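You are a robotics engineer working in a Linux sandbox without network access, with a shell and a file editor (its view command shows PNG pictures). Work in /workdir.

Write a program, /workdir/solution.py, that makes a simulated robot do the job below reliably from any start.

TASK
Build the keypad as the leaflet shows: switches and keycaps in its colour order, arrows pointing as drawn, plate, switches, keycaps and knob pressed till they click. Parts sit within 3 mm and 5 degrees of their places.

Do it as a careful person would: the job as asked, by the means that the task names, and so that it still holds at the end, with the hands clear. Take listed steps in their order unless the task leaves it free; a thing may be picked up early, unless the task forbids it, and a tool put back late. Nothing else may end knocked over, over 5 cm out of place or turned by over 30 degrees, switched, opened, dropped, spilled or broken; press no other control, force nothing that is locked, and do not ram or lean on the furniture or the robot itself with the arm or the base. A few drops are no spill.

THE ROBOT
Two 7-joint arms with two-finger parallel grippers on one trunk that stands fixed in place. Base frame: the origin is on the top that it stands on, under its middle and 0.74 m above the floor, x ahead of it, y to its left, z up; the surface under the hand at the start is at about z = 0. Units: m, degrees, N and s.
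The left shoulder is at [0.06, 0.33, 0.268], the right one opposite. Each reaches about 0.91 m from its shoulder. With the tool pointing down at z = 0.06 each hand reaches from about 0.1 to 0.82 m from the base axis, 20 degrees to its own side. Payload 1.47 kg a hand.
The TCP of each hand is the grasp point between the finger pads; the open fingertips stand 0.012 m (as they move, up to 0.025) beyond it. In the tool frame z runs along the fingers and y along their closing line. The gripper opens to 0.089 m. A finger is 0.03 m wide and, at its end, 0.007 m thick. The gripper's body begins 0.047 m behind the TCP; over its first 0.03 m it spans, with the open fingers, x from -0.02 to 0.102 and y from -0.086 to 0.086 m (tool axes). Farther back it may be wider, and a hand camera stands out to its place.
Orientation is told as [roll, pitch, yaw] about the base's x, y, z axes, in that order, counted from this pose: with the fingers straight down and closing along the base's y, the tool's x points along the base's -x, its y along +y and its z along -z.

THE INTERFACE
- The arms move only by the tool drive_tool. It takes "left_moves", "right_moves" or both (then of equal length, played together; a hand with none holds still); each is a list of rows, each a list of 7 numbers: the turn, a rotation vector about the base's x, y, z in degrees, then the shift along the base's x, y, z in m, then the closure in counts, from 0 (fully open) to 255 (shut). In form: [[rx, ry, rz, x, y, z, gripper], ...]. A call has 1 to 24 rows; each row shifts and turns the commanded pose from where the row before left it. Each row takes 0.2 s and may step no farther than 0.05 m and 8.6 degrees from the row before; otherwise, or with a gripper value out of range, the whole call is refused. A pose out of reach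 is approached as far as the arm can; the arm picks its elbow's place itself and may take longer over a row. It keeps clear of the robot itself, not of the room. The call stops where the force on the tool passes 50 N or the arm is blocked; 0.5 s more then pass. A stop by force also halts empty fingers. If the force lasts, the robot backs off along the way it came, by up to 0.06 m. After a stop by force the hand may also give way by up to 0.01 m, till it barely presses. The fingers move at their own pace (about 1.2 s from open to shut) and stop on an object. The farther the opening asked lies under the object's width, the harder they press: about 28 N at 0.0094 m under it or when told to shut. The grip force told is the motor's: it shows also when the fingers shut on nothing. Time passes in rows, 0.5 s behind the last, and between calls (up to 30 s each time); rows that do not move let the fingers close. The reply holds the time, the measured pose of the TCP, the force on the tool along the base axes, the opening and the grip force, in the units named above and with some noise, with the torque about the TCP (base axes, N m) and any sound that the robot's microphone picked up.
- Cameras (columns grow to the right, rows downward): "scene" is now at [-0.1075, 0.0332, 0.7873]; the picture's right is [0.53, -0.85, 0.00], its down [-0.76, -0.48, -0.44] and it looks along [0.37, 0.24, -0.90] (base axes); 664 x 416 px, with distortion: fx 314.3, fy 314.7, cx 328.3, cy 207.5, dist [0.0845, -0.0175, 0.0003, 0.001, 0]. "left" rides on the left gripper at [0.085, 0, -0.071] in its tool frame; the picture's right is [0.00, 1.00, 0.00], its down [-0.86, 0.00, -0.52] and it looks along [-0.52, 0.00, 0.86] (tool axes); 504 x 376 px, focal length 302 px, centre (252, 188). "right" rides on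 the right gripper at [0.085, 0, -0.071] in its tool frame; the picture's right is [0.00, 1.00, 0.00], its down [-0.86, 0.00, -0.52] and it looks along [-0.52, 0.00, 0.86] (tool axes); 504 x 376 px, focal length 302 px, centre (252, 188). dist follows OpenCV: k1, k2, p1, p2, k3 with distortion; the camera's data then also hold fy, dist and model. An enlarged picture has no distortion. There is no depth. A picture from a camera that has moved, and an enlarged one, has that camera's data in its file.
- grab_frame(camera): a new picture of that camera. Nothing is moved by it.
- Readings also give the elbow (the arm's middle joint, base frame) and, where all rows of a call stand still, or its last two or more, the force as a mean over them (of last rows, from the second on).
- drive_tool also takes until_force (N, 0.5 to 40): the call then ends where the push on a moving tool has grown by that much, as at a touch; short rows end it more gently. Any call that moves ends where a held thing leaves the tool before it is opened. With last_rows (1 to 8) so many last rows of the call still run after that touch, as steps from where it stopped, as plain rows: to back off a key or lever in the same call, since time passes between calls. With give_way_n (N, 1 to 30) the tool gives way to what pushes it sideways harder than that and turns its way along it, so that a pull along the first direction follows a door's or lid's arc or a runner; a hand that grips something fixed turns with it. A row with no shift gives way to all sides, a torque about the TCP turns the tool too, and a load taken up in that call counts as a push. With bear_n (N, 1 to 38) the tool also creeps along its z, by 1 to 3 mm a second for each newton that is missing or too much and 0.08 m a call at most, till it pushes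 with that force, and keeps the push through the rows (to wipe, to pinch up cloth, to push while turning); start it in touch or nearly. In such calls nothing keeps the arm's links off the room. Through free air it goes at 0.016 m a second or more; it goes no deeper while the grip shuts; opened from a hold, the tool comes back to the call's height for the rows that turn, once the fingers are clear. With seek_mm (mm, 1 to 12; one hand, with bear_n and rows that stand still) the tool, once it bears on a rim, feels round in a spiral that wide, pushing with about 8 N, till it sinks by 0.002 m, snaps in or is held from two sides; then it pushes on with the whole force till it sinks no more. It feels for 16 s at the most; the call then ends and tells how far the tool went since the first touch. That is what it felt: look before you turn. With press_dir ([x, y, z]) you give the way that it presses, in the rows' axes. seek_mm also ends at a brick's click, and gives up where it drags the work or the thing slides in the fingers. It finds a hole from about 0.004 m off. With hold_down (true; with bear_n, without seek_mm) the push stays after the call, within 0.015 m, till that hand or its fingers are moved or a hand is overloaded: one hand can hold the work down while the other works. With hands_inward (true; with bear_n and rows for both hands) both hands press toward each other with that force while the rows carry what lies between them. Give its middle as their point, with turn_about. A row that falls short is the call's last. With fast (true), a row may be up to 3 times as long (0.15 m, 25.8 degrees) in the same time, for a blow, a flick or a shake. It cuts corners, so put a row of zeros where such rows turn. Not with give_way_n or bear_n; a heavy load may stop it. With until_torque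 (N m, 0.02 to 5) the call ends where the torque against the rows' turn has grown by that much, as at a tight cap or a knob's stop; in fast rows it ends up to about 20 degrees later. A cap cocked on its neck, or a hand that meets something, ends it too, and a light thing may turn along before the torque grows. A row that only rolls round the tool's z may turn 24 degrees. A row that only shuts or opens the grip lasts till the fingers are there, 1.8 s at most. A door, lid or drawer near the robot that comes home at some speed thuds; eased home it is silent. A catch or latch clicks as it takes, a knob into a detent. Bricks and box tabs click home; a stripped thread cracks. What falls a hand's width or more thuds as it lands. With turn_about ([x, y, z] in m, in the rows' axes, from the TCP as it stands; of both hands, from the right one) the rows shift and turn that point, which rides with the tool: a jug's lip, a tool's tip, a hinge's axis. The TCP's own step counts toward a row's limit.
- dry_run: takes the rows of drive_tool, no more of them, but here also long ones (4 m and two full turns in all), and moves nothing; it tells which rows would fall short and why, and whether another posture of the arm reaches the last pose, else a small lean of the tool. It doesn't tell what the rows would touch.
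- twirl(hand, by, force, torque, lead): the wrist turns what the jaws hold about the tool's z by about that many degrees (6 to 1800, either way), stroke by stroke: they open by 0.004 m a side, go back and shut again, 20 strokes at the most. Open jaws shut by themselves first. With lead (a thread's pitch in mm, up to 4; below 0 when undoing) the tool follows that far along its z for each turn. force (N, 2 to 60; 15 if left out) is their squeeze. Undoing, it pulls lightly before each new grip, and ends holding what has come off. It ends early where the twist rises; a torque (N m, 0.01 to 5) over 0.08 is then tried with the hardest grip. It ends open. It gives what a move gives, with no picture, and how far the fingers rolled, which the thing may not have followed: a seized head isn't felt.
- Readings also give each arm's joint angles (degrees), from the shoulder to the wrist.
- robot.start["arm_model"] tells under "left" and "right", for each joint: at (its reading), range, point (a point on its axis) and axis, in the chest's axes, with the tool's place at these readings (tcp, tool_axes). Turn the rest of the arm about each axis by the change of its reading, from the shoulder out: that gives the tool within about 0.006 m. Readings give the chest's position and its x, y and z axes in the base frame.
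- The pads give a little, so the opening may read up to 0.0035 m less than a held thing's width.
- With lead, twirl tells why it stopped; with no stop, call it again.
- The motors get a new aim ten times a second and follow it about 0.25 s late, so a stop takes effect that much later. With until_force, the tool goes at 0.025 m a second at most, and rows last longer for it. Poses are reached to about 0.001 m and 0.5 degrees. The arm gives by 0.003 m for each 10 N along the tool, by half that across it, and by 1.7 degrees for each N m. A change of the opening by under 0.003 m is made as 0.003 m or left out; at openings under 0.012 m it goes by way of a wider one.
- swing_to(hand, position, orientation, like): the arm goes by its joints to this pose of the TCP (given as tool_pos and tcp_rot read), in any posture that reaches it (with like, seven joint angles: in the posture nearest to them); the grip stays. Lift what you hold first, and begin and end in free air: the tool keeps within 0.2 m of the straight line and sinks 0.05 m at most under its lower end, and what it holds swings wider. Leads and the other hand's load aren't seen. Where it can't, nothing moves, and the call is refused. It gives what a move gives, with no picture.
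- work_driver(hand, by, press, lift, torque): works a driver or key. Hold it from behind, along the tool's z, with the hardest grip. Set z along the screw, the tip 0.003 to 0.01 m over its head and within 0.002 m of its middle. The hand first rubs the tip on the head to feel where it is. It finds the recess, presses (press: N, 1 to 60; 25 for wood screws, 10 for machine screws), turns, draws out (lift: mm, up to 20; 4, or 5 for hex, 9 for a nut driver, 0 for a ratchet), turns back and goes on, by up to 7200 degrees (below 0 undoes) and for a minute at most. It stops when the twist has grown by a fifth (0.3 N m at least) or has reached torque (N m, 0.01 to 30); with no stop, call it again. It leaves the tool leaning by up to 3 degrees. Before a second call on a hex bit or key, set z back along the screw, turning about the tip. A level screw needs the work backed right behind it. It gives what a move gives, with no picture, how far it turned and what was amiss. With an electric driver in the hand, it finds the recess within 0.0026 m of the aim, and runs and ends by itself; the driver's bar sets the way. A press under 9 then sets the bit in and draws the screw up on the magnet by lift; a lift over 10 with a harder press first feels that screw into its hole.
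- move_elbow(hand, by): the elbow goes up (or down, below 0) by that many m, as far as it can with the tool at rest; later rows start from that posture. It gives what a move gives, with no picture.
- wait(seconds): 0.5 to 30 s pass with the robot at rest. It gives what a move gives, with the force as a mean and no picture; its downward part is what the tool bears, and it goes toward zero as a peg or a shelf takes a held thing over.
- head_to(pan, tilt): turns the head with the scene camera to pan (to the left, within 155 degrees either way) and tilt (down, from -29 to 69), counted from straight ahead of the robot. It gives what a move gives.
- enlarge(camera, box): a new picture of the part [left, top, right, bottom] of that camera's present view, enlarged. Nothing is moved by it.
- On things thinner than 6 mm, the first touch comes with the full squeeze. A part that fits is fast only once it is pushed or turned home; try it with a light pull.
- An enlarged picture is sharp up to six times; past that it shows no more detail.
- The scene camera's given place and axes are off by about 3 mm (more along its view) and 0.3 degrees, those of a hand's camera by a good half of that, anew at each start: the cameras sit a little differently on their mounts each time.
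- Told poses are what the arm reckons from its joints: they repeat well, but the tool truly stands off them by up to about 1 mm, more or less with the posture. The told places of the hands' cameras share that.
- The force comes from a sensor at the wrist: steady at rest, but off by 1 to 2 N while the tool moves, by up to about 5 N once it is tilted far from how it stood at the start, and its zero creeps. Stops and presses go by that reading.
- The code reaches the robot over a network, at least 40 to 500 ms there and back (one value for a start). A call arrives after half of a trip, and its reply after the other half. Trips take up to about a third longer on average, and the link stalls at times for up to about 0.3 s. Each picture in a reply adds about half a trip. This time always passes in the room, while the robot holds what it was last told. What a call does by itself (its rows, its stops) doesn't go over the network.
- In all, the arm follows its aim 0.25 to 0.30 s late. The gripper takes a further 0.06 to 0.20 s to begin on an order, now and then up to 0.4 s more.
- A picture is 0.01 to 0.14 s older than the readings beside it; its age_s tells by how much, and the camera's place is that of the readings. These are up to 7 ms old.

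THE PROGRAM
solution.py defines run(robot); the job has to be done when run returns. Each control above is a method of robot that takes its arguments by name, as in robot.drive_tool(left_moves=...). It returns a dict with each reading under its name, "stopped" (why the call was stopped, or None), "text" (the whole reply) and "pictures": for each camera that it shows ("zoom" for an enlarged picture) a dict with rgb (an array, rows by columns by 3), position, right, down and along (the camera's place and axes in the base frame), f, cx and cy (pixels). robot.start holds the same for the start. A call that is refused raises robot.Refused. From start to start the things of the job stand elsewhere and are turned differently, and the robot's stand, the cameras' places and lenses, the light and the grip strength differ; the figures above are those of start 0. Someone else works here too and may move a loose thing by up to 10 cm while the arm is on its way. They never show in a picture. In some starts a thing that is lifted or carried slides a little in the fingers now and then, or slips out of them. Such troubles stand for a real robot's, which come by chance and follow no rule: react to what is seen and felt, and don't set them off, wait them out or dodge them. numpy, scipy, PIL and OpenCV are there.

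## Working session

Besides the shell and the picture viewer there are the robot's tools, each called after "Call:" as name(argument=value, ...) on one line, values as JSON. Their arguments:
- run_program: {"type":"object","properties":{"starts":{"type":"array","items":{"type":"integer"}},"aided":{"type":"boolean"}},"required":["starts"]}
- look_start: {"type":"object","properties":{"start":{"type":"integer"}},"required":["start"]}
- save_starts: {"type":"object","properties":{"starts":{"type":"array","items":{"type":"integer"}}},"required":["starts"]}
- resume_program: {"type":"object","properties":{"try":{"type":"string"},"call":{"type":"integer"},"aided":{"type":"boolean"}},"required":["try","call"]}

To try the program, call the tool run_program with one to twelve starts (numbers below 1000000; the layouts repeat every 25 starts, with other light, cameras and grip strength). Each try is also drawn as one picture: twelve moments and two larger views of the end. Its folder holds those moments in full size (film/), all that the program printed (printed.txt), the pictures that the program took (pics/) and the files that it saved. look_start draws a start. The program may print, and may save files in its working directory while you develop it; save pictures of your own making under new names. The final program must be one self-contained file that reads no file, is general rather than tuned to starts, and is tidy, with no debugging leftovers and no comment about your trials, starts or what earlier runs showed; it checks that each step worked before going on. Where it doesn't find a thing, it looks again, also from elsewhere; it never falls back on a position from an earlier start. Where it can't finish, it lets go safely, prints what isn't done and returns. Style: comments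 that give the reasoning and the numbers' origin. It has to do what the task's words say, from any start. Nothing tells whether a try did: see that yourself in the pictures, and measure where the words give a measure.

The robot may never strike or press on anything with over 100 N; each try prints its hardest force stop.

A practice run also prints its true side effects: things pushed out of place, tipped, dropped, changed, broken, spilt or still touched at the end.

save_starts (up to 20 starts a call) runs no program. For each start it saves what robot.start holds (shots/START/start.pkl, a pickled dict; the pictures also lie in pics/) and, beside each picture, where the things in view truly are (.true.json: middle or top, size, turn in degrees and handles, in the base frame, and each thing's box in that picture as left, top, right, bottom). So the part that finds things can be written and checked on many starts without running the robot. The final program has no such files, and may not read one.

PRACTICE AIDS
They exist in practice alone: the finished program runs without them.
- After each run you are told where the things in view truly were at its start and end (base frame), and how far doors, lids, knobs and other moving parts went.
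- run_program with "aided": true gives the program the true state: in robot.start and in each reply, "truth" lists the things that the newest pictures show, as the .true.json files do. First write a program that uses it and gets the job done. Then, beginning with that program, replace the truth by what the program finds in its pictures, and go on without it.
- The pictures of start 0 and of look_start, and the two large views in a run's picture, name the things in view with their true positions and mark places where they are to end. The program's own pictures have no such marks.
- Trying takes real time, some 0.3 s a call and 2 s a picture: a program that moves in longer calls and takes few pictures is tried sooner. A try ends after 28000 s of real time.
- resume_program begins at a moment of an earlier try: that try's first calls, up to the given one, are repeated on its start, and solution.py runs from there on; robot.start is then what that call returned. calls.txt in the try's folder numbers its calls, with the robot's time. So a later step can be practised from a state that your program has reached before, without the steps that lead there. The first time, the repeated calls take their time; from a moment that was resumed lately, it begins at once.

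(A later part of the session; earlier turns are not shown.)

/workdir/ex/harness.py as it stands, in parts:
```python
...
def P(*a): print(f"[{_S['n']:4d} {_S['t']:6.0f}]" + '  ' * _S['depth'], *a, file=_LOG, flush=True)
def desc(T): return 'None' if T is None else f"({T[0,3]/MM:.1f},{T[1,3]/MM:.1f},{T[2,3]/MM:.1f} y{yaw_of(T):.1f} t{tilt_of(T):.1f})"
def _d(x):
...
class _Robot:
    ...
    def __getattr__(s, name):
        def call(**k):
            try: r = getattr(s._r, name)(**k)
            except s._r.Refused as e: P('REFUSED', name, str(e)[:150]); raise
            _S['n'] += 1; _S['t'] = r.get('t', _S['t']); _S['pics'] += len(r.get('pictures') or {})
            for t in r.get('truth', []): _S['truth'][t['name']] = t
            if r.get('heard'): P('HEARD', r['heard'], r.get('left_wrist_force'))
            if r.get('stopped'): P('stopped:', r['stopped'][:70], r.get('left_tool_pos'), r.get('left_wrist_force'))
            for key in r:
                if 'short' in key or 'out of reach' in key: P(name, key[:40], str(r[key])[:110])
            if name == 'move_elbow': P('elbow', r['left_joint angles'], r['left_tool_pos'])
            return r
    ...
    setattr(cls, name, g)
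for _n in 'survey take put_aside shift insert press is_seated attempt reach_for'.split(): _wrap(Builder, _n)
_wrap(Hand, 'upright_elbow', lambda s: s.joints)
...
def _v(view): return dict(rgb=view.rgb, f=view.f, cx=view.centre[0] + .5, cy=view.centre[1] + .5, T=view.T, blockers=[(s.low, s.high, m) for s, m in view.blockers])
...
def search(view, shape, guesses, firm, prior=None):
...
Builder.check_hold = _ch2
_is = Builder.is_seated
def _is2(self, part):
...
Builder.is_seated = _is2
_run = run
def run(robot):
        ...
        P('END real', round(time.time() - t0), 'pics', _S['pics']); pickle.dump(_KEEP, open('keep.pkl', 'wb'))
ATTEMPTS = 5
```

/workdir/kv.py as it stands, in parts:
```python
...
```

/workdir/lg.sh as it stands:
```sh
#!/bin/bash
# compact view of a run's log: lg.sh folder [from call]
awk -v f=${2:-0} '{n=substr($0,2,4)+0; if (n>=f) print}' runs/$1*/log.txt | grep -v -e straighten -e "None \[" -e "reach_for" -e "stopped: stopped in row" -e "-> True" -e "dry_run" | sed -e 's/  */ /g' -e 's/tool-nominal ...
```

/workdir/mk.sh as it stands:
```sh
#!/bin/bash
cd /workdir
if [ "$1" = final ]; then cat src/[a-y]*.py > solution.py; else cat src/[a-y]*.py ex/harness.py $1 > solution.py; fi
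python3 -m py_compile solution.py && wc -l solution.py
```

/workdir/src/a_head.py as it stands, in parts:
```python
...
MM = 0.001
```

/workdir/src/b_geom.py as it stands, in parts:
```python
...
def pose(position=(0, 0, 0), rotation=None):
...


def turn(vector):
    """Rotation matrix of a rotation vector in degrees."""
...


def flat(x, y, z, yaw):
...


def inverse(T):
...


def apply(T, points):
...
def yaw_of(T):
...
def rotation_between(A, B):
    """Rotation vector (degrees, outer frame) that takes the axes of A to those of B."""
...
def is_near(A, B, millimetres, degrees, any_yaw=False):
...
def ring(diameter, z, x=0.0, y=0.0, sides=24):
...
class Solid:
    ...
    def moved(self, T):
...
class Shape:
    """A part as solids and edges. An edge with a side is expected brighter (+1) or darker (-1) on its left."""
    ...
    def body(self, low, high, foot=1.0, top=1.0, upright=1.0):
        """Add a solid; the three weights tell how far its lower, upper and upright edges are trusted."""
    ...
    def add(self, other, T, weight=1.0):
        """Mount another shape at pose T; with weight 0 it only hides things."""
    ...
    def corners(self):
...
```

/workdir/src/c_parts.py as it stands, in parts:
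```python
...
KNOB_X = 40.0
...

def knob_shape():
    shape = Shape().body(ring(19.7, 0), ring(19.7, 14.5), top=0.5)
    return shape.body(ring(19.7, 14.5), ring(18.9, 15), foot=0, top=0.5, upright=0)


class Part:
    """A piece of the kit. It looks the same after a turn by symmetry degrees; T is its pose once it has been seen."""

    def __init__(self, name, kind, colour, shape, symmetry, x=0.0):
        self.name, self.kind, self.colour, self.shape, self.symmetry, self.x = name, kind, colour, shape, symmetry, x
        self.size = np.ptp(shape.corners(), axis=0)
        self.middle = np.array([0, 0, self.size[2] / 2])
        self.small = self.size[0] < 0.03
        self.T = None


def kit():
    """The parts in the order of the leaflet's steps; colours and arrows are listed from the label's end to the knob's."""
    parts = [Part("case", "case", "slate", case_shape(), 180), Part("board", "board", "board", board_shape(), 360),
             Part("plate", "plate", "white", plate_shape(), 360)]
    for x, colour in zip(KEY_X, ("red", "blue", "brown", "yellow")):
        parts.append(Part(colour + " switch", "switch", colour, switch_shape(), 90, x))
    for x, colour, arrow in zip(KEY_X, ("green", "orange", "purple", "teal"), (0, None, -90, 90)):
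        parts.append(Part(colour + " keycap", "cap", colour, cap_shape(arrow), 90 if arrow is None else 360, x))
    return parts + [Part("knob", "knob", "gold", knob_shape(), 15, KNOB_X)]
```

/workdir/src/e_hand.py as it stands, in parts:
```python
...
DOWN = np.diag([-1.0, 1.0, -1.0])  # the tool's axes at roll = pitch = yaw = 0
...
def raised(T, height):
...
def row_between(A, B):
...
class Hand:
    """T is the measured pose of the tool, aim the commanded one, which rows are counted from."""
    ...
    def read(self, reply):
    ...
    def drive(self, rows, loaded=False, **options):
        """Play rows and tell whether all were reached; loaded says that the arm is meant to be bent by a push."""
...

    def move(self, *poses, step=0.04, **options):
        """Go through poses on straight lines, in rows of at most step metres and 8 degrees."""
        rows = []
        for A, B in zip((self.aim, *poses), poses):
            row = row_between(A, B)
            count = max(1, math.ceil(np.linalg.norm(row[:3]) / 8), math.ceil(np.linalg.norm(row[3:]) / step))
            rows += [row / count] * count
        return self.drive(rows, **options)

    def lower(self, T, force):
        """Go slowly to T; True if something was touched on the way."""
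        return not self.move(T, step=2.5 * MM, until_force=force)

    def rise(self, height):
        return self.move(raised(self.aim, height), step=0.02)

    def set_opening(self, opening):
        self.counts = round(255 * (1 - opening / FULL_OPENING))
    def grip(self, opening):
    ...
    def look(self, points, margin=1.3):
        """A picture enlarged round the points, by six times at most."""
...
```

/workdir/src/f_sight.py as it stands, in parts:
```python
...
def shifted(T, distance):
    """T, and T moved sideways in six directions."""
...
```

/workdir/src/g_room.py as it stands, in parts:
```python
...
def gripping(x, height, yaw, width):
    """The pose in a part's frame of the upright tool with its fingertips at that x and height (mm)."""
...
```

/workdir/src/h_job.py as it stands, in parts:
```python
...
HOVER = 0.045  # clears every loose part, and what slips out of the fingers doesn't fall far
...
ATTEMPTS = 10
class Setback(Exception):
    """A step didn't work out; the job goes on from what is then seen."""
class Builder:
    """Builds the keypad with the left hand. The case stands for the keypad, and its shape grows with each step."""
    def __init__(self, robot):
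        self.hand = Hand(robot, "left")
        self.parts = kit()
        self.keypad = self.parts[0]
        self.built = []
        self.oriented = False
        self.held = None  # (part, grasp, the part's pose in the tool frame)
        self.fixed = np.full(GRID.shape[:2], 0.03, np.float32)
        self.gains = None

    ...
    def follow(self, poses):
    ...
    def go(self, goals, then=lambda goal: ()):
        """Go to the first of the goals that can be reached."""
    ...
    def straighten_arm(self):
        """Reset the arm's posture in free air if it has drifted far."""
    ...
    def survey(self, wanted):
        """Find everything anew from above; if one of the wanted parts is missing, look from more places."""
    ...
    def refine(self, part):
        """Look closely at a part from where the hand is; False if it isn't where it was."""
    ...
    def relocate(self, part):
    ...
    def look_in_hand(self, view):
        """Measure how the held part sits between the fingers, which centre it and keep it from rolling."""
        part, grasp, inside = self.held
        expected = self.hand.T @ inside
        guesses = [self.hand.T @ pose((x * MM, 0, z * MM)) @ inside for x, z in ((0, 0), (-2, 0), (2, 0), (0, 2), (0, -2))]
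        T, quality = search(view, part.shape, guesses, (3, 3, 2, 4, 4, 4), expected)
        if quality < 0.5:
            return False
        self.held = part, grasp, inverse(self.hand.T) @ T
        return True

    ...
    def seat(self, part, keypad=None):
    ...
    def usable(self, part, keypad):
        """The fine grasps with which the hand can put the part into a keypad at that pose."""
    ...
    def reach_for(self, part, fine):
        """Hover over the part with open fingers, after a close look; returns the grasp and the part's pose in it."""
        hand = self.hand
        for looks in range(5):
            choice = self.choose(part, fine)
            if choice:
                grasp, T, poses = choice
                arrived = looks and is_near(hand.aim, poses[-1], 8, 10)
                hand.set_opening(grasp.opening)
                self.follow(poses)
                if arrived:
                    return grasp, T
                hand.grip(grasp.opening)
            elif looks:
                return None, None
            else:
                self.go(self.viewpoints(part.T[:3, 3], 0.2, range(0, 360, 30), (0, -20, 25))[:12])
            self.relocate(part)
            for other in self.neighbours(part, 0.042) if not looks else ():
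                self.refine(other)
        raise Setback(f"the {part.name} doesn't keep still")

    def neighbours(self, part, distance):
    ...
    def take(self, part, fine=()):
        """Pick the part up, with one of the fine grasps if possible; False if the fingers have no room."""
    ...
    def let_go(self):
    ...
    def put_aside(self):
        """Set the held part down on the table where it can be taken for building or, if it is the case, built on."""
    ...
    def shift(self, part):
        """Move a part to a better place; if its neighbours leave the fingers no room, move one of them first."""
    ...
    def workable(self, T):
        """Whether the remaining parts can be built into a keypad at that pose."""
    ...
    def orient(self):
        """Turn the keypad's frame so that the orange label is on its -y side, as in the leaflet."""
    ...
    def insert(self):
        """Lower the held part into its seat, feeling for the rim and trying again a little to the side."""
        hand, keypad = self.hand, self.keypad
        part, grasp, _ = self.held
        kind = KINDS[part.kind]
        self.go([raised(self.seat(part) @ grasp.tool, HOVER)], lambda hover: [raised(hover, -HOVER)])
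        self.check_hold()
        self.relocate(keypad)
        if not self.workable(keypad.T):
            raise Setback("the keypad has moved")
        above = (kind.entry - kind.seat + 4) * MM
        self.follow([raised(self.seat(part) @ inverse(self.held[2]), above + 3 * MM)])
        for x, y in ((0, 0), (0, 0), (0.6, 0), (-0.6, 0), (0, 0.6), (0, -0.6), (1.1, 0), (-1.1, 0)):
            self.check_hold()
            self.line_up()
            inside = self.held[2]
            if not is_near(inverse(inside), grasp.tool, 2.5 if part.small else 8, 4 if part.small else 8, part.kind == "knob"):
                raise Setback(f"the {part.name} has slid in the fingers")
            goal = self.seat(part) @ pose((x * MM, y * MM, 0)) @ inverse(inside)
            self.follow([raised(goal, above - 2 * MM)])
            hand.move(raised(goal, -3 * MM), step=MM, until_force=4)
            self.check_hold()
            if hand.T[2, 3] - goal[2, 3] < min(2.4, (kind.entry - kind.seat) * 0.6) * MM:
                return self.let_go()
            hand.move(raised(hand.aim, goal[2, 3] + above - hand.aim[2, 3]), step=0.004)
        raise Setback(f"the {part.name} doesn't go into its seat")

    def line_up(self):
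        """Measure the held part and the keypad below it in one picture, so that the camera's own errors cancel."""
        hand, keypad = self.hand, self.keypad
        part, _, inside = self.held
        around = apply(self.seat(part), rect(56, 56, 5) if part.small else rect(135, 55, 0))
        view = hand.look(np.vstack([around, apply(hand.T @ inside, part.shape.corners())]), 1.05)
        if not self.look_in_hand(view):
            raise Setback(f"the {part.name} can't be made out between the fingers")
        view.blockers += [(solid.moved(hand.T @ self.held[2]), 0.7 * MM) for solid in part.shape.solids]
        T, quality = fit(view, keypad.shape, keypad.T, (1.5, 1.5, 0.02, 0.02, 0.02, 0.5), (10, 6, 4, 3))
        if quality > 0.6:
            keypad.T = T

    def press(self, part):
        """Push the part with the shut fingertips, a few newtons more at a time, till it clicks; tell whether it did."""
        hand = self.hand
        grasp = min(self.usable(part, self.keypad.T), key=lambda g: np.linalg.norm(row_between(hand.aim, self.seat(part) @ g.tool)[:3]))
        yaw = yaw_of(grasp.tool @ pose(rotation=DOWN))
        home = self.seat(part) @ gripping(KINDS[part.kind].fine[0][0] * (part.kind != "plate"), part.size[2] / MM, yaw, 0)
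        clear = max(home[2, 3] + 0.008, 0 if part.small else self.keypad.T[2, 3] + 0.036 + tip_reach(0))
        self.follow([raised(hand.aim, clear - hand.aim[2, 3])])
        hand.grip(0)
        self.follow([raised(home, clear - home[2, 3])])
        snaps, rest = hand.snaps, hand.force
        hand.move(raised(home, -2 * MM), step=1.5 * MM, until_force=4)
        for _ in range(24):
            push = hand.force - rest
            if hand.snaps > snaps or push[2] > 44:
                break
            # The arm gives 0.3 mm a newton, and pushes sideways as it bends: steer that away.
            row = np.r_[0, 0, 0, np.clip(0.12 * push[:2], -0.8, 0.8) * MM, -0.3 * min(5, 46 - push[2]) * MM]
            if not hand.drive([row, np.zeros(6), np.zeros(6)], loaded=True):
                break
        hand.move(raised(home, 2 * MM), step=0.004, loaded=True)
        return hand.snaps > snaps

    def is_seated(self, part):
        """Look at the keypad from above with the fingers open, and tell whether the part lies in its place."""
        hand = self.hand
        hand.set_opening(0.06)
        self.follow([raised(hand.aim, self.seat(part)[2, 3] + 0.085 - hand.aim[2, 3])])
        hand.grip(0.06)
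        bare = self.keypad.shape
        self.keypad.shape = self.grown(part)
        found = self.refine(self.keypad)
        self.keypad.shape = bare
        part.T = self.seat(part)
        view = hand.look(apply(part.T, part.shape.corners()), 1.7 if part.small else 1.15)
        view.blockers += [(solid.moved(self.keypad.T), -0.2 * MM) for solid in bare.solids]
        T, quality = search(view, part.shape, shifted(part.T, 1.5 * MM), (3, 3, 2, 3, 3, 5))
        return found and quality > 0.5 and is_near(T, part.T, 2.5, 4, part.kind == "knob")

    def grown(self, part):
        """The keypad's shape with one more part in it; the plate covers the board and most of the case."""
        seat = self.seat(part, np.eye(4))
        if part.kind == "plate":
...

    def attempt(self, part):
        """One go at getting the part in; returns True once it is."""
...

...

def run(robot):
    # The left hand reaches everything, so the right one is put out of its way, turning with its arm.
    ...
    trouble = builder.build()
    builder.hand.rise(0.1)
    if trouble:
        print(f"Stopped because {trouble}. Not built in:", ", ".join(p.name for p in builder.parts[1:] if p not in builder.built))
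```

```bash
cd /workdir && python3 - <<'E'
p='src/c_parts.py'; s=open(p).read()
i=s.index('def knob_shape'); j=s.index('class Part')
s=s[:i]+'''def knob_shape():
    """A twelve-sided skirt, with flats across x and y, under a round top."""
    shape = Shape().body(*(ring(20, z, sides=12) @ turn((0, 0, 15)).T for z in (0, 10)), top=0)
    shape.body(ring(19.3, 10), ring(19.3, 14.7), foot=0, top=0)
    return shape.body(ring(19.3, 14.7), ring(18.8, 15.1), foot=0.3, upright=0)


'''+s[j:]
s=s.replace('knob_shape(), 15, KNOB_X','knob_shape(), 30, KNOB_X')
open(p,'w').write(s)

p='src/e_hand.py'; s=open(p).read()
i=s.index('    def move(self'); j=s.index('    def lower(')
s=s[:i]+'''    def move(self, *poses, step=0.04, **options):
        """Go through poses on straight lines, in rows of at most step metres and 8 degrees; tell whether it got there."""
        for _ in range(3):
            rows = []
            for A, B in zip((self.aim, *poses), poses):
                row = row_between(A, B)
                count = max(1, math.ceil(np.linalg.norm(row[:3]) / 8), math.ceil(np.linalg.norm(row[3:]) / step))
                rows += [row / count] * count
            if not self.drive(rows, **options):
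                return False
            if is_near(self.aim, poses[-1], 1.5, 1.5):
                return True
            # Next to a joint's end the arm can stay behind without saying so.
            poses = poses[-1:]
        return False

'''+s[j:]
open(p,'w').write(s)

p='src/h_job.py'; s=open(p).read()
s=s.replace("arrived = looks and is_near(hand.aim, poses[-1], 8, 10)","arrived = looks > 1 or (looks and is_near(hand.aim, poses[-1], 12, 10))")
s=s.replace('''        for looks in range(5):
            choice''','''        for looks in range(3):
            choice''')
s=s.replace('''                self.refine(other)
        raise Setback(f"the {part.name} doesn't keep still")
''','''                self.refine(other)
''')
s=s.replace('''        self.held = None  # (part''','''        self.clicked = set()
        self.held = None  # (part''')
s=s.replace('''        """Push the part with the shut fingertips, a few newtons more at a time, till it clicks; tell whether it did."""''','''        """Push the part with the shut fingertips, a few newtons more at a time, till it clicks."""''')
s=s.replace('''        hand.move(raised(home, 2 * MM), step=0.004, loaded=True)
        return hand.snaps > snaps
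''','''        hand.move(raised(home, 2 * MM), step=0.004, loaded=True)
''')
i=s.index('    def is_seated'); j=s.index('    def grown')
s=s[:i]+'''    def inspect(self, part):
        """Look at the keypad from above with the fingers open, and measure how the part lies in it."""
        hand, keypad = self.hand, self.keypad
        hand.set_opening(0.06)
        self.go([raised(self.nearest_grip(part), 0.05)])
        hand.grip(0.06)
        bare, keypad.shape = keypad.shape, self.grown(part)
        try:
            self.relocate(keypad)
        finally:
            keypad.shape = bare
        view = hand.look(apply(self.seat(part), part.shape.corners()), 1.7 if part.small else 1.15)
        view.blockers += [(solid.moved(keypad.T), -0.2 * MM) for solid in bare.solids]
        part.T, quality = search(view, part.shape, shifted(self.seat(part), 1.5 * MM), (3, 3, 2, 3, 3, 5))
        if quality < 0.55:
            part.T = None

    def in_seat(self, part, millimetres, degrees):
        """Whether the part, as last seen, lies that near to its place in the keypad."""
        return part.T is not None and any(is_near(part.T @ flat(0, 0, 0, yaw), self.seat(part), millimetres, degrees, part.kind == "knob")
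                                          for yaw in range(0, 360, part.symmetry))

'''+s[j:]
s=s.replace('''    def press(self, part):''','''    def nearest_grip(self, part):
        """Of the tool poses that put the part in, the one for which the hand has to turn least."""
        goals = [self.seat(part) @ grasp.tool for grasp in self.usable(part, self.keypad.T)]
        if not goals:
            raise Setback("the keypad has moved")
        return min(goals, key=lambda goal: round(np.linalg.norm(rotation_between(self.hand.aim, goal))))

    def press(self, part):''')
i=s.index('        grasp = min(self.usable(part, self.keypad.T), key'); j=s.index('        snaps, rest = hand.snaps')
s=s[:i]+'''        yaw = yaw_of(inverse(self.seat(part)) @ self.nearest_grip(part) @ pose(rotation=DOWN))
        home = self.seat(part) @ gripping(KINDS[part.kind].fine[0][0], part.size[2] / MM, yaw, 0)
        # The fingers shut above the part and, on the plate, above the encoder's shaft (33 mm).
        above = raised(home, 0.008 if part.small else 0.015)
        if np.linalg.norm(hand.aim[:2, 3] - home[:2, 3]) > 0.025 or not is_near(hand.aim, home, 150, 10):
            self.go([raised(home, HOVER)])
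        self.follow([raised(hand.aim, above[2, 3] - hand.aim[2, 3])])
        hand.grip(0)
        self.follow([above])
'''+s[j:]
i=s.index('    def attempt'); j=s.index('def run(')
s=s[:i]+'''    def ready(self, part):
        """Whether the part is in the hand in such a way that it can go straight into the keypad as that now stands."""
        held, grasp, _ = self.held
        return (held is part and grasp.fine and self.oriented and self.workable(self.keypad.T)
                and any(np.allclose(grasp.tool, other.tool) for other in self.usable(part, self.keypad.T)))

    def attempt(self, part):
        """Do what is next needed to get the part in; returns True once it is."""
        hand, keypad = self.hand, self.keypad
        self.straighten_arm()
        if keypad.T is None or part.T is None:
            self.survey([keypad] if self.held else [keypad, part])
        if not self.held:
            if not self.workable(keypad.T):
                return self.shift(keypad)
            if not self.oriented:
                self.orient()
            if not self.in_seat(part, 3.2, 6) and not self.take(part, self.usable(part, keypad.T)):
                return self.shift(part)
        snaps = hand.snaps
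        try:
            if self.held:
                if not self.ready(part):
                    return self.put_aside()
                self.insert()
            if part.kind != "board" and part not in self.clicked and hand.snaps == snaps:
                self.press(part)
        finally:
            if hand.snaps > snaps:
                self.clicked.add(part)
        self.inspect(part)
        if not self.in_seat(part, 2.5, 4):
            raise Setback(f"the {part.name} isn't in its place")
        if part.kind != "board" and part not in self.clicked:
            raise Setback(f"the {part.name} doesn't click")
        keypad.shape = self.grown(part)
        keypad.colour, keypad.symmetry = "slate or board" if part.kind == "board" else "white", 360
        self.built.append(part)
        return True

    def back_off(self):
        """Get clear after a setback, and feel whether the fingers still hold something."""
        hand = self.hand
        if hand.T[2, 3] < 0.09:
            hand.move(hand.aim @ pose((0, 0, -min(HOVER, 0.1 - hand.T[2, 3]))), step=0.015)
        if self.held:
            hand.grip(0)
            if hand.opening < 2 * MM:
                self.held[0].T = self.held = None

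    def empty_hand(self):
        """Put down whatever is still held: in a free place if there is a way, else straight down."""
        try:
            if self.held:
                self.put_aside()
        except Setback:
            if self.held:
                self.hand.lower(raised(self.hand.aim, -self.hand.aim[2, 3]), 3)
                self.let_go()

    def build(self):
        """Work through the leaflet's steps; returns what stopped the job, or None."""
        for part in self.parts[1:]:
            trouble = f"the {part.name} can't be got into the hand the right way"
            for _ in range(ATTEMPTS):
                try:
                    if self.attempt(part):
                        break
                except Setback as setback:
                    trouble = str(setback)
                    self.back_off()
            else:
                return trouble
        return None


'''+s[j:]
s=s.replace('''    builder.hand.rise(0.1)
    if trouble''','''    builder.empty_hand()
    builder.hand.move(builder.hand.aim @ pose((0, 0, -0.08)))
    if trouble''')
s=s.replace('''                raise Setback(f"the {part.name} has slid in the fingers")''','''                self.held = part, grasp._replace(fine=False), inside
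                raise Setback(f"the {part.name} has slid in the fingers")''')
s=s.replace('''        raise Setback(f"the {part.name} doesn't go into its seat")''','''        self.held = part, grasp._replace(fine=False), self.held[2]
        raise Setback(f"the {part.name} doesn't go into its seat")''')
s=s.replace('''        if not self.look_in_hand(view):
            raise Setback''','''        if not self.look_in_hand(view):
            self.held = part, grasp._replace(fine=False), inside
            raise Setback''')
s=s.replace("        part, _, inside = self.held\n        around","        part, grasp, inside = self.held\n        around")
s=s.replace('''        if not self.workable(keypad.T):
            raise Setback("the keypad has moved")
        above''','''        if not self.ready(part):
            raise Setback("the keypad has moved")
        above''')
open(p,'w').write(s)

p='ex/harness.py'; s=open(p).read()
s=s.replace("press is_seated attempt reach_for","press attempt")
i=s.index('_is = Builder.is_seated'); j=s.index('_run = run')
s=s[:i]+'''_is = Builder.inspect
def _is2(self, part):
    _is(self, part); v, T, q = _S['last']; P('seated', part.name, desc(inverse(self.seat(part)) @ T), f'q={q:.2f}')
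    _KEEP.append(dict(tag='seated', name=part.name, view=_v(v), T=T, q=q, n=_S['n'], keypad=self.keypad.T, built=len(self.built)))
Builder.inspect = _is2
_rf = Builder.reach_for
def _rf2(self, part, fine):
    g, T = _rf(self, part, fine); P('grasp', _d(g), 'world', desc(T @ g.tool) if g else '', 'j', self.hand.joints); return g, T
Builder.reach_for = _rf2
_gr = Hand.grip
def _gr2(self, o):
    _gr(self, o)
    if o == 0 and self.opening > .001: P(f'gripped {self.opening/MM:.1f}')
Hand.grip = _gr2
'''+s[j:]
s=s.replace("ATTEMPTS = 5","ATTEMPTS = 7")
s=s.replace("if 'short' in key or 'out of reach' in key:","if 'out of reach' in key:")
open(p,'w').write(s)
E
sed -i 's/-e "reach_for" //' lg.sh; ./mk.sh
```

```text
1557 solution.py
```

Call:
run_program(starts=[0,1,2,3])

```text
start 0: the program ran to its end; ended at 955 s after 754 calls; force stops 0; side effects: none; picture: runs/030_start0/film.png
truly, at the start (base frame, m): keypad case middle [0.371, 0.168, 0.01], turned 180.0 degrees; keypad board middle [0.193, 0.045, 0.019], turned 38.0 degrees; switch plate middle [0.315, 0.027, 0.017], turned -92.0 degrees; red key switch middle [0.225, 0.275, 0.008], turned 83.0 degrees; blue key switch middle [0.149, 0.145, 0.008], turned 142.0 degrees; brown key switch middle [0.181, 0.222, 0.008], turned 28.0 degrees; yellow key switch middle [0.252, 0.2, 0.008], turned -101.0 degrees; green keycap middle [0.305, 0.419, 0.012], turned -76.0 degrees; orange keycap middle [0.29, 0.528, 0.006], turned 170.0 degrees; purple keycap middle [0.049, 0.205, 0.006], turned 142.0 degrees; teal keycap middle [0.253, 0.156, 0.006], turned -74.0 degrees; volume knob middle [0.36, 0.294, 0.008], turned -83.0 degrees; plate holder middle [0.315, 0.027, 0.007], turned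 -92.0 degrees; leaflet middle [0.555, 0.22, 0.133], turned -89.0 degrees; switch holder middle [0.244, 0.406, 0.003], turned -82.0 degrees; scrap tray middle [0.31, -0.14, 0.013], turned -90.0 degrees
truly, at the end (base frame, m): keypad case middle [0.371, 0.168, 0.01], turned 180.0 degrees; keypad board middle [0.37, 0.168, 0.022], turned 180.0 degrees; switch plate middle [0.371, 0.168, 0.019], turned 180.0 degrees; red key switch middle [0.416, 0.168, 0.024], turned 180.0 degrees; blue key switch middle [0.397, 0.168, 0.024], turned -90.0 degrees; brown key switch middle [0.378, 0.168, 0.024], turned -90.0 degrees; yellow key switch middle [0.359, 0.168, 0.024], turned 180.0 degrees; green keycap middle [0.416, 0.168, 0.033], turned 180.0 degrees; orange keycap middle [0.389, 0.308, 0.006], turned 40.0 degrees; purple keycap middle [0.049, 0.205, 0.006], turned 142.0 degrees; teal keycap middle [0.253, 0.156, 0.006], turned -74.0 degrees; volume knob middle [0.36, 0.294, 0.008], turned -83.0 degrees; clear dome middle [0.345, -0.453, 0.026], turned -90.0 degrees; camera parts holder middle [0.28, -0.495, 0.003], turned -90.0 degrees; switch holder middle [0.244, 0.406, 0.003], turned -82.0 degrees; leaflet middle [0.549, -0.35, 0.133], turned -90.0 degrees
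Stopped because the orange keycap is nowhere to be seen. Not built in: orange keycap, purple keycap, teal keycap, knob

start 1: the program ran to its end; ended at 639 s after 512 calls; force stops 0; side effects: none; picture: runs/030_start1/film.png
truly, at the start (base frame, m): keypad case middle [0.269, 0.158, 0.01], turned 30.0 degrees; keypad board middle [0.174, -0.058, 0.015], turned -38.0 degrees; switch plate middle [0.3, 0.001, 0.017], turned -86.0 degrees; blue key switch middle [0.369, 0.322, 0.014], turned 151.0 degrees; yellow key switch middle [0.366, 0.147, 0.008], turned 79.0 degrees; orange keycap middle [0.443, 0.032, 0.006], turned -84.0 degrees; purple keycap middle [0.374, 0.415, 0.006], turned 151.0 degrees; teal keycap middle [0.417, 0.152, 0.006], turned -161.0 degrees; volume knob middle [0.157, 0.169, 0.008], turned 171.0 degrees; plate holder middle [0.3, 0.001, 0.007], turned -86.0 degrees; leaflet middle [0.599, 0.17, 0.133], turned -90.0 degrees; switch holder middle [0.327, 0.301, 0.003], turned -93.0 degrees; scrap tray middle [0.36, -0.19, 0.013], turned -90.0 degrees; phone case pack middle [0.798, -0.034, 0.248], turned -90.0 degrees; new lens middle [0.25, -0.23, 0.012], turned -90.0 degrees
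truly, at the end (base frame, m): keypad case middle [0.128, 0.072, 0.01], turned 74.0 degrees; keypad board middle [0.127, 0.072, 0.022], turned 74.0 degrees; switch plate middle [0.128, 0.072, 0.019], turned 74.0 degrees; red key switch middle [0.115, 0.029, 0.024], turned -16.0 degrees; blue key switch middle [0.126, 0.066, 0.024], turned 165.0 degrees; brown key switch middle [0.219, 0.122, 0.008], turned -16.0 degrees; green keycap middle [0.274, 0.427, 0.006], turned 119.0 degrees; orange keycap middle [0.443, 0.032, 0.006], turned -84.0 degrees; purple keycap middle [0.374, 0.415, 0.006], turned 151.0 degrees; teal keycap middle [0.417, 0.152, 0.006], turned -161.0 degrees; volume knob middle [0.157, 0.169, 0.008], turned 171.0 degrees; plate holder middle [0.3, 0.001, 0.007], turned -86.0 degrees; switch holder middle [0.327, 0.301, 0.003], turned -93.0 degrees; clear dome middle [0.395, -0.503, 0.026], turned -90.0 degrees; camera parts holder middle [0.33, -0.545, 0.003], turned -90.0 degrees; scrap tray middle [0.36, -0.19, 0.013], turned -90.0 degrees
Stopped because the arm was stopped on its way. Not built in: brown switch, yellow switch, green keycap, orange keycap, purple keycap, teal keycap, knob

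start 2: the program ran to its end; ended at 583 s after 451 calls; force stops 3, the hardest at 77 N; side effects: none; picture: runs/030_start2/film.png
truly, at the start (base frame, m): keypad case middle [0.203, 0.164, 0.01], turned 5.0 degrees; keypad board middle [0.112, -0.052, 0.017], turned -121.0 degrees; switch plate middle [0.217, 0.027, 0.017], turned -96.0 degrees; red key switch middle [0.372, 0.222, 0.008], turned 153.0 degrees; blue key switch middle [0.325, 0.253, 0.008], turned -65.0 degrees; brown key switch middle [0.345, 0.421, 0.014], turned 9.0 degrees; green keycap middle [0.332, 0.33, 0.012], turned 116.0 degrees; orange keycap middle [0.058, 0.13, 0.006], turned 57.0 degrees; purple keycap middle [0.306, 0.149, 0.006], turned 79.0 degrees; teal keycap middle [0.277, 0.472, 0.006], turned 95.0 degrees; volume knob middle [0.107, 0.203, 0.008], turned -78.0 degrees; phone case pack middle [0.698, -0.034, 0.248], turned -90.0 degrees; leaflet middle [0.499, 0.188, 0.133], turned -90.0 degrees; earphone pack middle [0.687, -0.187, 0.248], turned -90.0 degrees; switch holder middle [0.248, 0.359, 0.003], turned -88.0 degrees; plate holder middle [0.217, 0.027, 0.007], turned -96.0 degrees
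truly, at the end (base frame, m): keypad case middle [0.291, 0.23, 0.01], turned 6.0 degrees; keypad board middle [0.29, 0.23, 0.022], turned 6.0 degrees; switch plate middle [0.291, 0.23, 0.019], turned 6.0 degrees; red key switch middle [0.246, 0.225, 0.024], turned -84.0 degrees; blue key switch middle [0.265, 0.227, 0.024], turned 96.0 degrees; brown key switch middle [0.284, 0.229, 0.024], turned 96.0 degrees; yellow key switch middle [0.294, 0.215, 0.029], turned 28.0 degrees; green keycap middle [0.332, 0.33, 0.012], turned 116.0 degrees; orange keycap middle [0.058, 0.13, 0.006], turned 57.0 degrees; purple keycap middle [0.306, 0.149, 0.006], turned 79.0 degrees; teal keycap middle [0.277, 0.472, 0.006], turned 95.0 degrees; volume knob middle [0.107, 0.203, 0.008], turned -78.0 degrees; leaflet middle [0.499, 0.188, 0.133], turned -90.0 degrees; switch holder middle [0.248, 0.359, 0.003], turned -88.0 degrees; plate holder middle [0.217, 0.027, 0.007], turned -96.0 degrees; clear dome middle [0.295, -0.503, 0.026], turned -90.0 degrees
Stopped because the arm was stopped on its way. Not built in: yellow switch, green keycap, orange keycap, purple keycap, teal keycap, knob

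start 3: the program ran to its end; ended at 890 s after 595 calls; force stops 1, the hardest at 86 N; side effects: none; picture: runs/030_start3/film.png
truly, at the start (base frame, m): keypad case middle [0.268, 0.229, 0.01], turned -77.0 degrees; keypad board middle [0.38, 0.143, 0.014], turned 23.0 degrees; switch plate middle [0.27, 0.04, 0.017], turned -90.0 degrees; red key switch middle [0.168, 0.212, 0.008], turned -166.0 degrees; blue key switch middle [0.375, 0.363, 0.014], turned 176.0 degrees; brown key switch middle [0.073, 0.248, 0.008], turned 38.0 degrees; yellow key switch middle [0.119, 0.184, 0.008], turned 141.0 degrees; green keycap middle [0.394, 0.4, 0.008], turned 15.0 degrees; orange keycap middle [0.401, 0.282, 0.006], turned 88.0 degrees; volume knob middle [0.151, 0.258, 0.008], turned -22.0 degrees; phone case pack middle [0.748, 0.016, 0.248], turned -90.0 degrees; leaflet middle [0.551, 0.23, 0.133], turned -91.0 degrees; earphone pack middle [0.738, -0.137, 0.248], turned -90.0 degrees; switch holder middle [0.272, 0.384, 0.003], turned -91.0 degrees; plate holder middle [0.27, 0.04, 0.007], turned -90.0 degrees; scrap tray middle [0.31, -0.14, 0.013], turned -90.0 degrees
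truly, at the end (base frame, m): keypad case middle [0.268, 0.229, 0.01], turned -77.0 degrees; keypad board middle [0.268, 0.229, 0.022], turned -77.0 degrees; switch plate middle [0.278, 0.231, 0.022], turned -89.0 degrees; red key switch middle [0.168, 0.212, 0.008], turned -166.0 degrees; blue key switch middle [0.375, 0.363, 0.014], turned 176.0 degrees; brown key switch middle [0.073, 0.248, 0.008], turned 38.0 degrees; yellow key switch middle [0.119, 0.184, 0.008], turned 141.0 degrees; green keycap middle [0.394, 0.4, 0.008], turned 15.0 degrees; orange keycap middle [0.401, 0.282, 0.006], turned 88.0 degrees; purple keycap middle [0.29, 0.517, 0.006], turned 5.0 degrees; volume knob middle [0.151, 0.258, 0.008], turned -22.0 degrees; clear dome middle [0.345, -0.453, 0.026], turned -90.0 degrees; camera parts holder middle [0.28, -0.495, 0.003], turned -90.0 degrees; switch holder middle [0.272, 0.384, 0.003], turned -91.0 degrees; leaflet middle [0.549, -0.35, 0.133], turned -90.0 degrees; leaflet middle [0.551, 0.23, 0.133], turned -91.0 degrees
Stopped because the case is nowhere to be seen. Not built in: plate, red switch, blue switch, brown switch, yellow switch, green keycap, orange keycap, purple keycap, teal keycap, knob
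```

```bash
cd /workdir
cat > lg.sh <<'E'
#!/bin/bash
# compact view of a run's log: lg.sh folder [from call] [to call]
awk -v f=${2:-0} -v t=${3:-99999} '{n=substr($0,2,4)+0; if (n>=f && n<=t) print}' runs/$1*/log.txt | grep -v -e straighten -e "None \[" -e "by as muc" -e "-> True" -e "dry_run" -e "attempt" -e upright_elbow | sed -e 's/  */ /g' -e 's/tool-nominal //' -e 's/^\[ *\([0-9]*\) *[0-9]*\]/\1/' -e 's/ OK (.*/ OK/' -e 's/part in seat frame/psf/' | cut -c1-165
E
./lg.sh 030_start3 60 330 | head -90
```

```text
63 see board (379.3,141.9,3.1 y23.4 t6.0) q=0.91 OK
65 grasp G(fine=True askew=0 c=0.0 (32.0,0.0,29.8 y0.0 t0.0)) world (408.7,157.7,31.5 y156.6 t6.0) j [94.1, -3.1, -70.6, 147.4, 4.9, 31.6, -137.1]
67 gripped 8.8
68 insert
72 see case (267.3,228.3,0.1 y-77.2 t0.2) q=0.99 OK
73 psf (-0.4,0.3,10.7 y-0.3 t0.3) [ 0.2 -0.1 -0.1]
74 in hand board q=0.84 deg [-0.2 -0.2 0.6] mm [-0.89 -0.07 -0.27] op=8.8
74 keypad moved [-0. 0.32] 0.04
76 psf (-0.1,0.3,2.5 y-0.0 t0.2) [0.3 0.3 0.1]
77 psf (0.1,0.4,7.5 y-0.0 t0.3) [ 0.4 -0.3 -0.2]
78 in hand board q=0.83 deg [-0. -0.3 0.6] mm [-0.91 -0.07 -0.24] op=8.8
78 keypad moved [ 0. -0.19] 0.02
80 psf (-0.1,0.0,2.5 y-0.1 t0.2) [ 0.4 -0.4 0.4]
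81 psf (-0.2,0.1,7.0 y-0.1 t0.2) [ 0.5 0.1 -0.4]
82 in hand board q=0.84 deg [-0.1 -0.1 0.6] mm [-0.78 -0.07 -0.41] op=8.8
82 keypad moved [-0. 0.34] 0.0
84 psf (1.0,0.1,3.2 y-0.1 t0.3) [ 0.1 -0.3 0.6]
85 psf (1.1,0.0,7.2 y-0.1 t0.3) [ 0.2 -0.2 -0.4]
86 in hand board q=0.87 deg [0.2 0.8 0.8] mm [-0.42 -0.13 -0.18] op=8.8
86 keypad moved [ 0. -0.09] -0.02
88 psf (-0.8,-0.1,1.9 y0.2 t0.2) [ 0.7 -0.3 -0.2]
93 see case (267.2,228.3,-0.3 y-77.2 t0.5) q=0.95 OK
94 seated board (-0.2,0.3,0.3 y0.0 t0.7) q=0.86
94 take plate [12]
99 see plate (269.1,40.5,13.7 y-90.1 t0.1) q=0.95 OK
101 grasp G(fine=True askew=0 c=0.0 (0.0,0.0,21.1 y0.0 t0.0)) world (269.1,40.5,34.8 y0.0 t0.0) j [77.2, -6.1, -23.5, 151.0, -4.6, 34.7, -32.2]
103 gripped 50.0
104 insert
107 see case (267.8,229.0,23.5 y-77.3 t22.4) q=0.87 OK
107 SETBACK the keypad has moved
109 gripped 50.0
109 put_aside
110 in hand plate q=0.89 deg [ 0.2 -0. -0. ] mm [-0.52 -0.01 -0.14] op=50.0
114 stopped: stopped in row 5 (left hand): the force on the tool passed its limit a [0.3735, 0.203, 0.03] [-1.0, 0.3, 10.1]
114 SETBACK the plate slipped out of the fingers
115 stopped: stopped in row 1 (left hand): the held thing left the tool; the comman [0.3723, 0.2045, 0.0359] [0.4, -0.6, 0.6]
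115 survey [2]
131 see case (267.1,229.6,-0.7 y-77.1 t0.5) q=0.90 OK
132 see plate (375.5,206.0,0.5 y-47.5 t0.3) q=0.98 OK
133 see red switch (167.9,212.9,0.8 y13.9 t0.6) q=0.87 OK
134 see brown switch (73.9,248.4,1.2 y37.7 t0.6) q=0.90 OK
135 see yellow switch (148.7,258.1,-0.2 y52.1 t1.1) q=0.27 NO 
136 see orange keycap (399.9,281.5,0.9 y87.6 t0.3) q=0.92 OK
137 see knob (150.7,258.6,-0.2 y6.5 t0.2) q=0.89 OK
141 see blue switch (373.1,362.0,6.6 y85.6 t0.6) q=0.82 OK
142 see green keycap (391.9,398.4,0.4 y15.3 t0.3) q=0.50 NO 
143 see purple keycap (289.0,515.2,0.1 y5.1 t0.2) q=0.95 OK
144 see teal keycap (91.6,413.2,0.6 y18.5 t0.3) q=0.89 OK
148 see green keycap (203.1,-174.1,5.7 y90.6 t22.0) q=0.43 NO 
151 see yellow switch (119.0,185.2,0.7 y50.7 t0.4) q=0.95 OK
151 orient
155 see case (267.9,229.6,0.6 y-77.0 t0.3) q=0.77 OK
161 see case (266.5,229.5,0.2 y-77.1 t0.3) q=0.81 OK
162 -> None (266.3,229.4,0.0 y-77.1 t0.0)
162 take plate [12]
166 see plate (375.1,206.4,-0.1 y-47.5 t0.3) q=0.95 OK
168 grasp G(fine=True askew=0 c=2.1 (0.0,0.0,23.9 y0.0 t0.0)) world (375.2,206.4,23.9 y0.0 t0.0) j [93.5, -24.3, -76.4, 152.9, -39.2, 39.9, 3.0]
170 gripped 50.0
171 insert
173 SETBACK the plate slipped out of the fingers
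174 stopped: stopped in row 1 (left hand): the held thing left the tool; the comman [0.2665, 0.2295, 0.0859] [0.1, -0.3, -0.2]
177 survey [2]
191 see case (-18.9,-13.2,8.9 y-94.7 t0.7) q=0.21 NO 
194 see red switch (167.4,212.8,0.9 y13.9 t0.5) q=0.87 OK
195 see brown switch (73.9,247.9,1.2 y37.7 t0.5) q=0.89 OK
196 see yellow switch (148.9,257.6,0.1 y50.0 t1.2) q=0.24 NO 
197 see orange keycap (400.0,281.1,0.7 y87.6 t0.2) q=0.91 OK
198 see knob (150.7,258.1,-0.2 y5.5 t0.2) q=0.90 OK
202 see plate (227.8,424.7,2.8 y-1.1 t0.2) q=0.24 NO 
203 see blue switch (373.2,362.2,6.7 y85.8 t1.3) q=0.80 OK
204 see green keycap (385.1,396.2,6.4 y-74.6 t41.5) q=0.59 NO 
205 see purple keycap (289.0,514.9,-0.3 y5.1 t0.3) q=0.96 OK
206 see teal keycap (91.8,412.8,0.4 y18.5 t0.3) q=0.89 OK
210 see green keycap (202.8,-175.2,4.5 y-88.7 t23.0) q=0.40 NO 
213 see case (267.4,229.5,-1.0 y-77.0 t0.8) q=0.39 NO 
214 see yellow switch (119.0,185.4,0.9 y50.7 t0.4) q=0.95 OK
218 see plate (308.8,423.2,6.8 y-1.0 t11.2) q=0.28 NO 
222 see case (0.5,27.6,22.3 y90.6 t0.7) q=0.22 NO 
223 see green keycap (211.0,-188.4,-0.0 y67.7 t2.3) q=0.22 NO 
227 see plate (276.7,382.0,12.7 y-91.2 t0.3) q=0.12 NO 
231 see case (255.2,279.6,-3.3 y102.7 t0.7) q=0.27 NO 
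235 see plate (181.6,425.0,7.2 y179.3 t11.7) q=0.18 NO 
246 see green keycap (390.4,399.2,2.7 y14.8 t21.8) q=0.78 OK
250 see case (-8.9,6.9,3.5 y-90.6 t1.3) q=0.31 NO 
253 see red switch (168.1,212.9,0.8 y13.9 t0.5) q=0.86 OK
254 see brown switch (73.9,248.2,1.3 y37.7 t0.5) q=0.88 OK
255 see yellow switch (148.7,258.0,-0.2 y51.8 t1.1) q=0.25 NO 
256 see orange keycap (399.9,281.4,0.8 y87.6 t0.3) q=0.91 OK
257 see knob (150.6,258.4,-0.2 y5.8 t0.1) q=0.88 OK
261 see plate (228.6,423.8,6.9 y-1.1 t0.1) q=0.24 NO 
```

```bash
cd /workdir && ./lg.sh 030_start1 36 512 | grep -v -e "keypad moved" -e "see .* NO" | cut -c1-140 | sed 's/ j \[.*//' | head -120
```

```text
36 see green keycap (275.4,427.3,0.3 y119.3 t1.2) q=0.86 OK
37 see purple keycap (375.0,415.4,0.9 y150.7 t0.7) q=0.92 OK
37 orient
41 see case (268.8,157.5,0.6 y30.5 t0.4) q=0.89 OK
47 see case (268.7,158.1,0.5 y30.5 t0.4) q=0.92 OK
48 -> None (268.9,157.8,0.0 y30.5 t0.0)
48 take board [2]
52 see board (175.6,-58.3,4.5 y-37.7 t5.3) q=0.88 OK
54 grasp G(fine=True askew=0 c=0.0 (32.0,0.0,29.8 y0.0 t0.0)) world (198.1,-77.9,36.5 y-142.0 t5.3)
56 gripped 8.8
57 insert
60 see case (268.6,157.5,0.5 y30.5 t0.5) q=0.93 OK
61 psf (-0.0,-0.1,11.1 y-0.2 t0.3) [0.6 0.2 0.2]
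62 in hand board q=0.85 deg [-0.3 -0.3 0.9] mm [ 1.13 -0.09 0.18] op=8.8
64 psf (0.1,0.1,-0.3 y0.1 t0.2) [ 0.1 -0.3 0.6]
69 see case (268.7,157.6,-0.1 y30.5 t0.2) q=0.93 OK
70 seated board (-0.4,-0.3,-0.6 y0.2 t0.8) q=0.90
70 take plate [12]
74 see plate (300.4,0.0,13.8 y-86.3 t0.2) q=0.95 OK
76 grasp G(fine=True askew=0 c=0.0 (0.0,0.0,21.1 y0.0 t0.0)) world (300.4,0.0,34.9 y0.0 t0.0)
78 gripped 50.0
79 insert
82 see case (268.9,157.8,0.0 y30.4 t0.1) q=0.89 OK
83 psf (0.4,-0.3,22.7 y-0.2 t0.2) [ 0.2 -0.2 -0.6]
84 in hand plate q=0.97 deg [ 0.5 -0.2 -0.3] mm [ 0.34 -0.21 -1.16] op=50.0
86 psf (0.2,-0.1,1.0 y0.2 t0.1) [ 0. -0.3 0.7]
87 press plate
95 HEARD snap [-3.4, 3.0, 16.1]
100 see case (269.2,158.0,-0.0 y30.5 t0.0) q=0.94 OK
101 seated plate (-0.1,-0.1,0.0 y0.0 t0.2) q=0.96
101 take red switch [4]
105 see red switch (293.7,481.3,1.0 y10.5 t0.4) q=0.89 OK
107 grasp G(fine=True askew=0 c=0.0 (5.0,0.0,31.3 y0.0 t0.0)) world (294.6,475.8,31.3 y0.0 t0.0)
109 gripped 14.5
110 insert
114 see case (268.4,157.6,-0.3 y30.5 t0.0) q=0.97 OK
115 psf (0.3,0.5,12.6 y0.1 t0.2) [ 0.3 -0.2 0.2]
116 in hand red switch q=0.79 deg [ 0.7 -0.3 0.8] mm [ 0.19 -0.12 -1.53] op=14.5
118 psf (-0.4,-0.1,4.7 y-0.2 t0.3) [ 0.2 -0.4 0.1]
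119 psf (-0.3,-0.4,9.5 y-0.2 t0.2) [0.4 0.1 0.1]
120 in hand red switch q=0.83 deg [ 2.3 -0.6 1.5] mm [ 0.07 -0.46 -1.43] op=14.5
122 psf (0.2,-0.4,6.2 y0.2 t0.2) [0.1 0. 0.9]
123 psf (0.1,-0.2,8.8 y0.2 t0.2) [ 0.1 -0.1 0.1]
124 in hand red switch q=0.83 deg [ 2. -0.6 1.6] mm [ 0.26 -0.35 -1.63] op=14.5
126 psf (0.8,0.1,6.4 y0.1 t0.1) [0.4 0.1 0.4]
127 psf (0.9,0.1,8.5 y0.1 t0.1) [ 0.1 -0.4 0. ]
128 in hand red switch q=0.82 deg [ 2.2 -0.7 1.7] mm [ 0.17 -0.39 -1.58] op=14.5
130 psf (-1.1,-0.3,2.5 y-0.0 t0.4) [ 0.9 -1.1 0.7]
131 psf (-0.3,0.4,8.6 y-0.0 t0.4) [ 0.2 -0.2 -0.1]
132 in hand red switch q=0.83 deg [ 1.9 -0.8 1.6] mm [ 0.21 -0.33 -1.61] op=14.5
134 psf (0.5,1.3,6.3 y0.1 t0.3) [-0.1 -0.3 0.9]
135 psf (0.5,1.2,8.9 y0.1 t0.3) [-0.2 -0.1 0.1]
136 in hand red switch q=0.84 deg [ 2.6 -0.7 1.6] mm [ 0.1 -0.5 -1.48] op=14.5
138 psf (0.1,-0.6,6.4 y0.1 t0.1) [ 0.3 -0.1 0. ]
139 psf (0.0,-0.9,8.4 y0.1 t0.1) [ 0.2 -0.2 -0.1]
140 in hand red switch q=0.77 deg [ 2.2 -0.4 1.7] mm [-0.03 -0.41 -1.28] op=14.5
142 psf (0.4,-0.5,6.0 y-0.0 t0.2) [0.2 0. 0.3]
143 psf (0.4,-0.9,9.1 y-0.0 t0.2) [0.2 0. 0.1]
144 in hand red switch q=0.82 deg [ 2.1 -0.6 1.5] mm [-0.09 -0.42 -1.23] op=14.5
146 psf (-0.5,0.8,5.9 y-0.3 t0.0) [ 0.2 -0.2 0.5]
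147 SETBACK the red switch doesn't go into its seat
149 gripped 14.5
149 put_aside
150 in hand red switch q=0.78 deg [ 2. -0.5 1.5] mm [-0.09 -0.4 -1.21] op=14.5
156 take red switch [4]
160 see red switch (147.0,95.6,0.8 y31.8 t0.4) q=0.95 OK
162 grasp G(fine=True askew=0 c=0.0 (5.0,0.0,31.3 y0.0 t0.0)) world (151.7,98.5,31.3 y0.0 t0.0)
164 gripped 14.5
165 insert
168 see case (267.5,158.9,-0.1 y30.0 t0.0) q=0.96 OK
169 psf (-0.0,-0.5,12.5 y0.2 t0.3) [ 0.1 -0.2 0.3]
170 in hand red switch q=0.80 deg [-1.5 0.1 -1.1] mm [-0.56 0.4 0.24] op=14.5
172 psf (0.2,-0.0,1.4 y0.1 t0.3) [ 0.2 -0.2 0.2]
173 press red switch
184 HEARD snap [-4.8, 4.5, 24.4]
189 see case (268.0,158.7,-0.1 y30.0 t0.0) q=0.96 OK
190 seated red switch (-0.2,0.0,0.5 y-0.1 t0.1) q=0.85
190 take blue switch [4]
194 see blue switch (368.7,320.6,7.0 y61.8 t0.6) q=0.92 OK
196 grasp G(fine=True askew=0 c=0.0 (5.0,0.0,31.3 y0.0 t0.0)) world (366.7,316.7,37.3 y0.0 t0.0)
198 gripped 14.5
199 insert
202 see case (268.4,158.9,0.1 y30.0 t0.0) q=0.97 OK
203 psf (-0.7,0.2,11.8 y0.1 t0.3) [ 0.3 -0.2 0.5]
204 in hand blue switch q=0.81 deg [ 1.1 0.2 -1.9] mm [-0.25 -0.49 -0.81] op=14.5
206 psf (0.1,-0.3,4.4 y-0.1 t0.3) [-0.1 -0.2 0.6]
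207 psf (0.2,-0.3,8.8 y-0.1 t0.3) [ 0.2 -0.2 0.2]
208 in hand blue switch q=0.83 deg [ 1. 0.4 -2. ] mm [-0.24 -0.48 -0.85] op=14.5
210 psf (-0.2,0.2,1.7 y0.0 t0.2) [ 0. -0.2 0.9]
211 press blue switch
222 HEARD snap [-5.0, 4.6, 24.9]
227 see case (268.7,159.0,0.0 y30.0 t0.0) q=0.95 OK
228 seated blue switch (3.4,-0.1,3.0 y-0.5 t6.3) q=0.72
228 SETBACK the blue switch isn't in its place
228 shift case
228 take case
232 see case (268.8,159.2,-0.1 y30.0 t0.0) q=0.87 OK
233 see blue switch (247.4,146.7,17.4 y30.3 t0.7) q=0.84 OK
235 grasp G(fine=False askew=0 c=8.0 (-6.0,0.0,24.7 y0.0 t0.0)) world (263.6,156.2,24.7 y0.0 t0.0)
237 gripped 50.0
238 put_aside
239 in hand case q=0.87 deg [ 0.3 0.1 -0.1] mm [ 0.86 -0.12 -0.04] op=50.0
248 take blue switch [4]
252 SETBACK the blue switch has moved
252 survey [2]
266 see case (128.8,86.2,0.8 y75.0 t0.4) q=0.92 OK
268 see orange keycap (441.9,30.5,0.7 y6.2 t0.3) q=0.92 OK
272 see teal keycap (416.5,151.2,0.6 y-161.5 t0.1) q=0.93 OK
273 see knob (156.0,168.4,0.3 y2.2 t0.8) q=0.90 OK
277 see brown switch (181.5,435.6,0.5 y26.8 t1.1) q=0.87 OK
278 see green keycap (275.9,427.0,0.6 y119.4 t0.3) q=0.88 OK
279 see purple keycap (375.5,415.3,0.8 y150.7 t0.7) q=0.94 OK
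285 see yellow switch (365.6,145.7,0.4 y78.4 t1.7) q=0.93 OK
301 see case (128.9,88.1,0.8 y74.8 t0.2) q=0.87 OK
305 see orange keycap (441.9,30.7,0.6 y6.2 t0.3) q=0.91 OK
308 see yellow switch (365.2,145.7,0.4 y-11.7 t1.7) q=0.93 OK
309 see teal keycap (416.3,151.3,0.6 y-161.5 t0.3) q=0.93 OK
313 see brown switch (181.0,435.8,0.8 y26.8 t0.8) q=0.86 OK
314 see green keycap (275.5,427.1,0.6 y119.4 t0.3) q=0.88 OK
315 see purple keycap (375.0,415.3,1.0 y150.7 t0.7) q=0.94 OK
```

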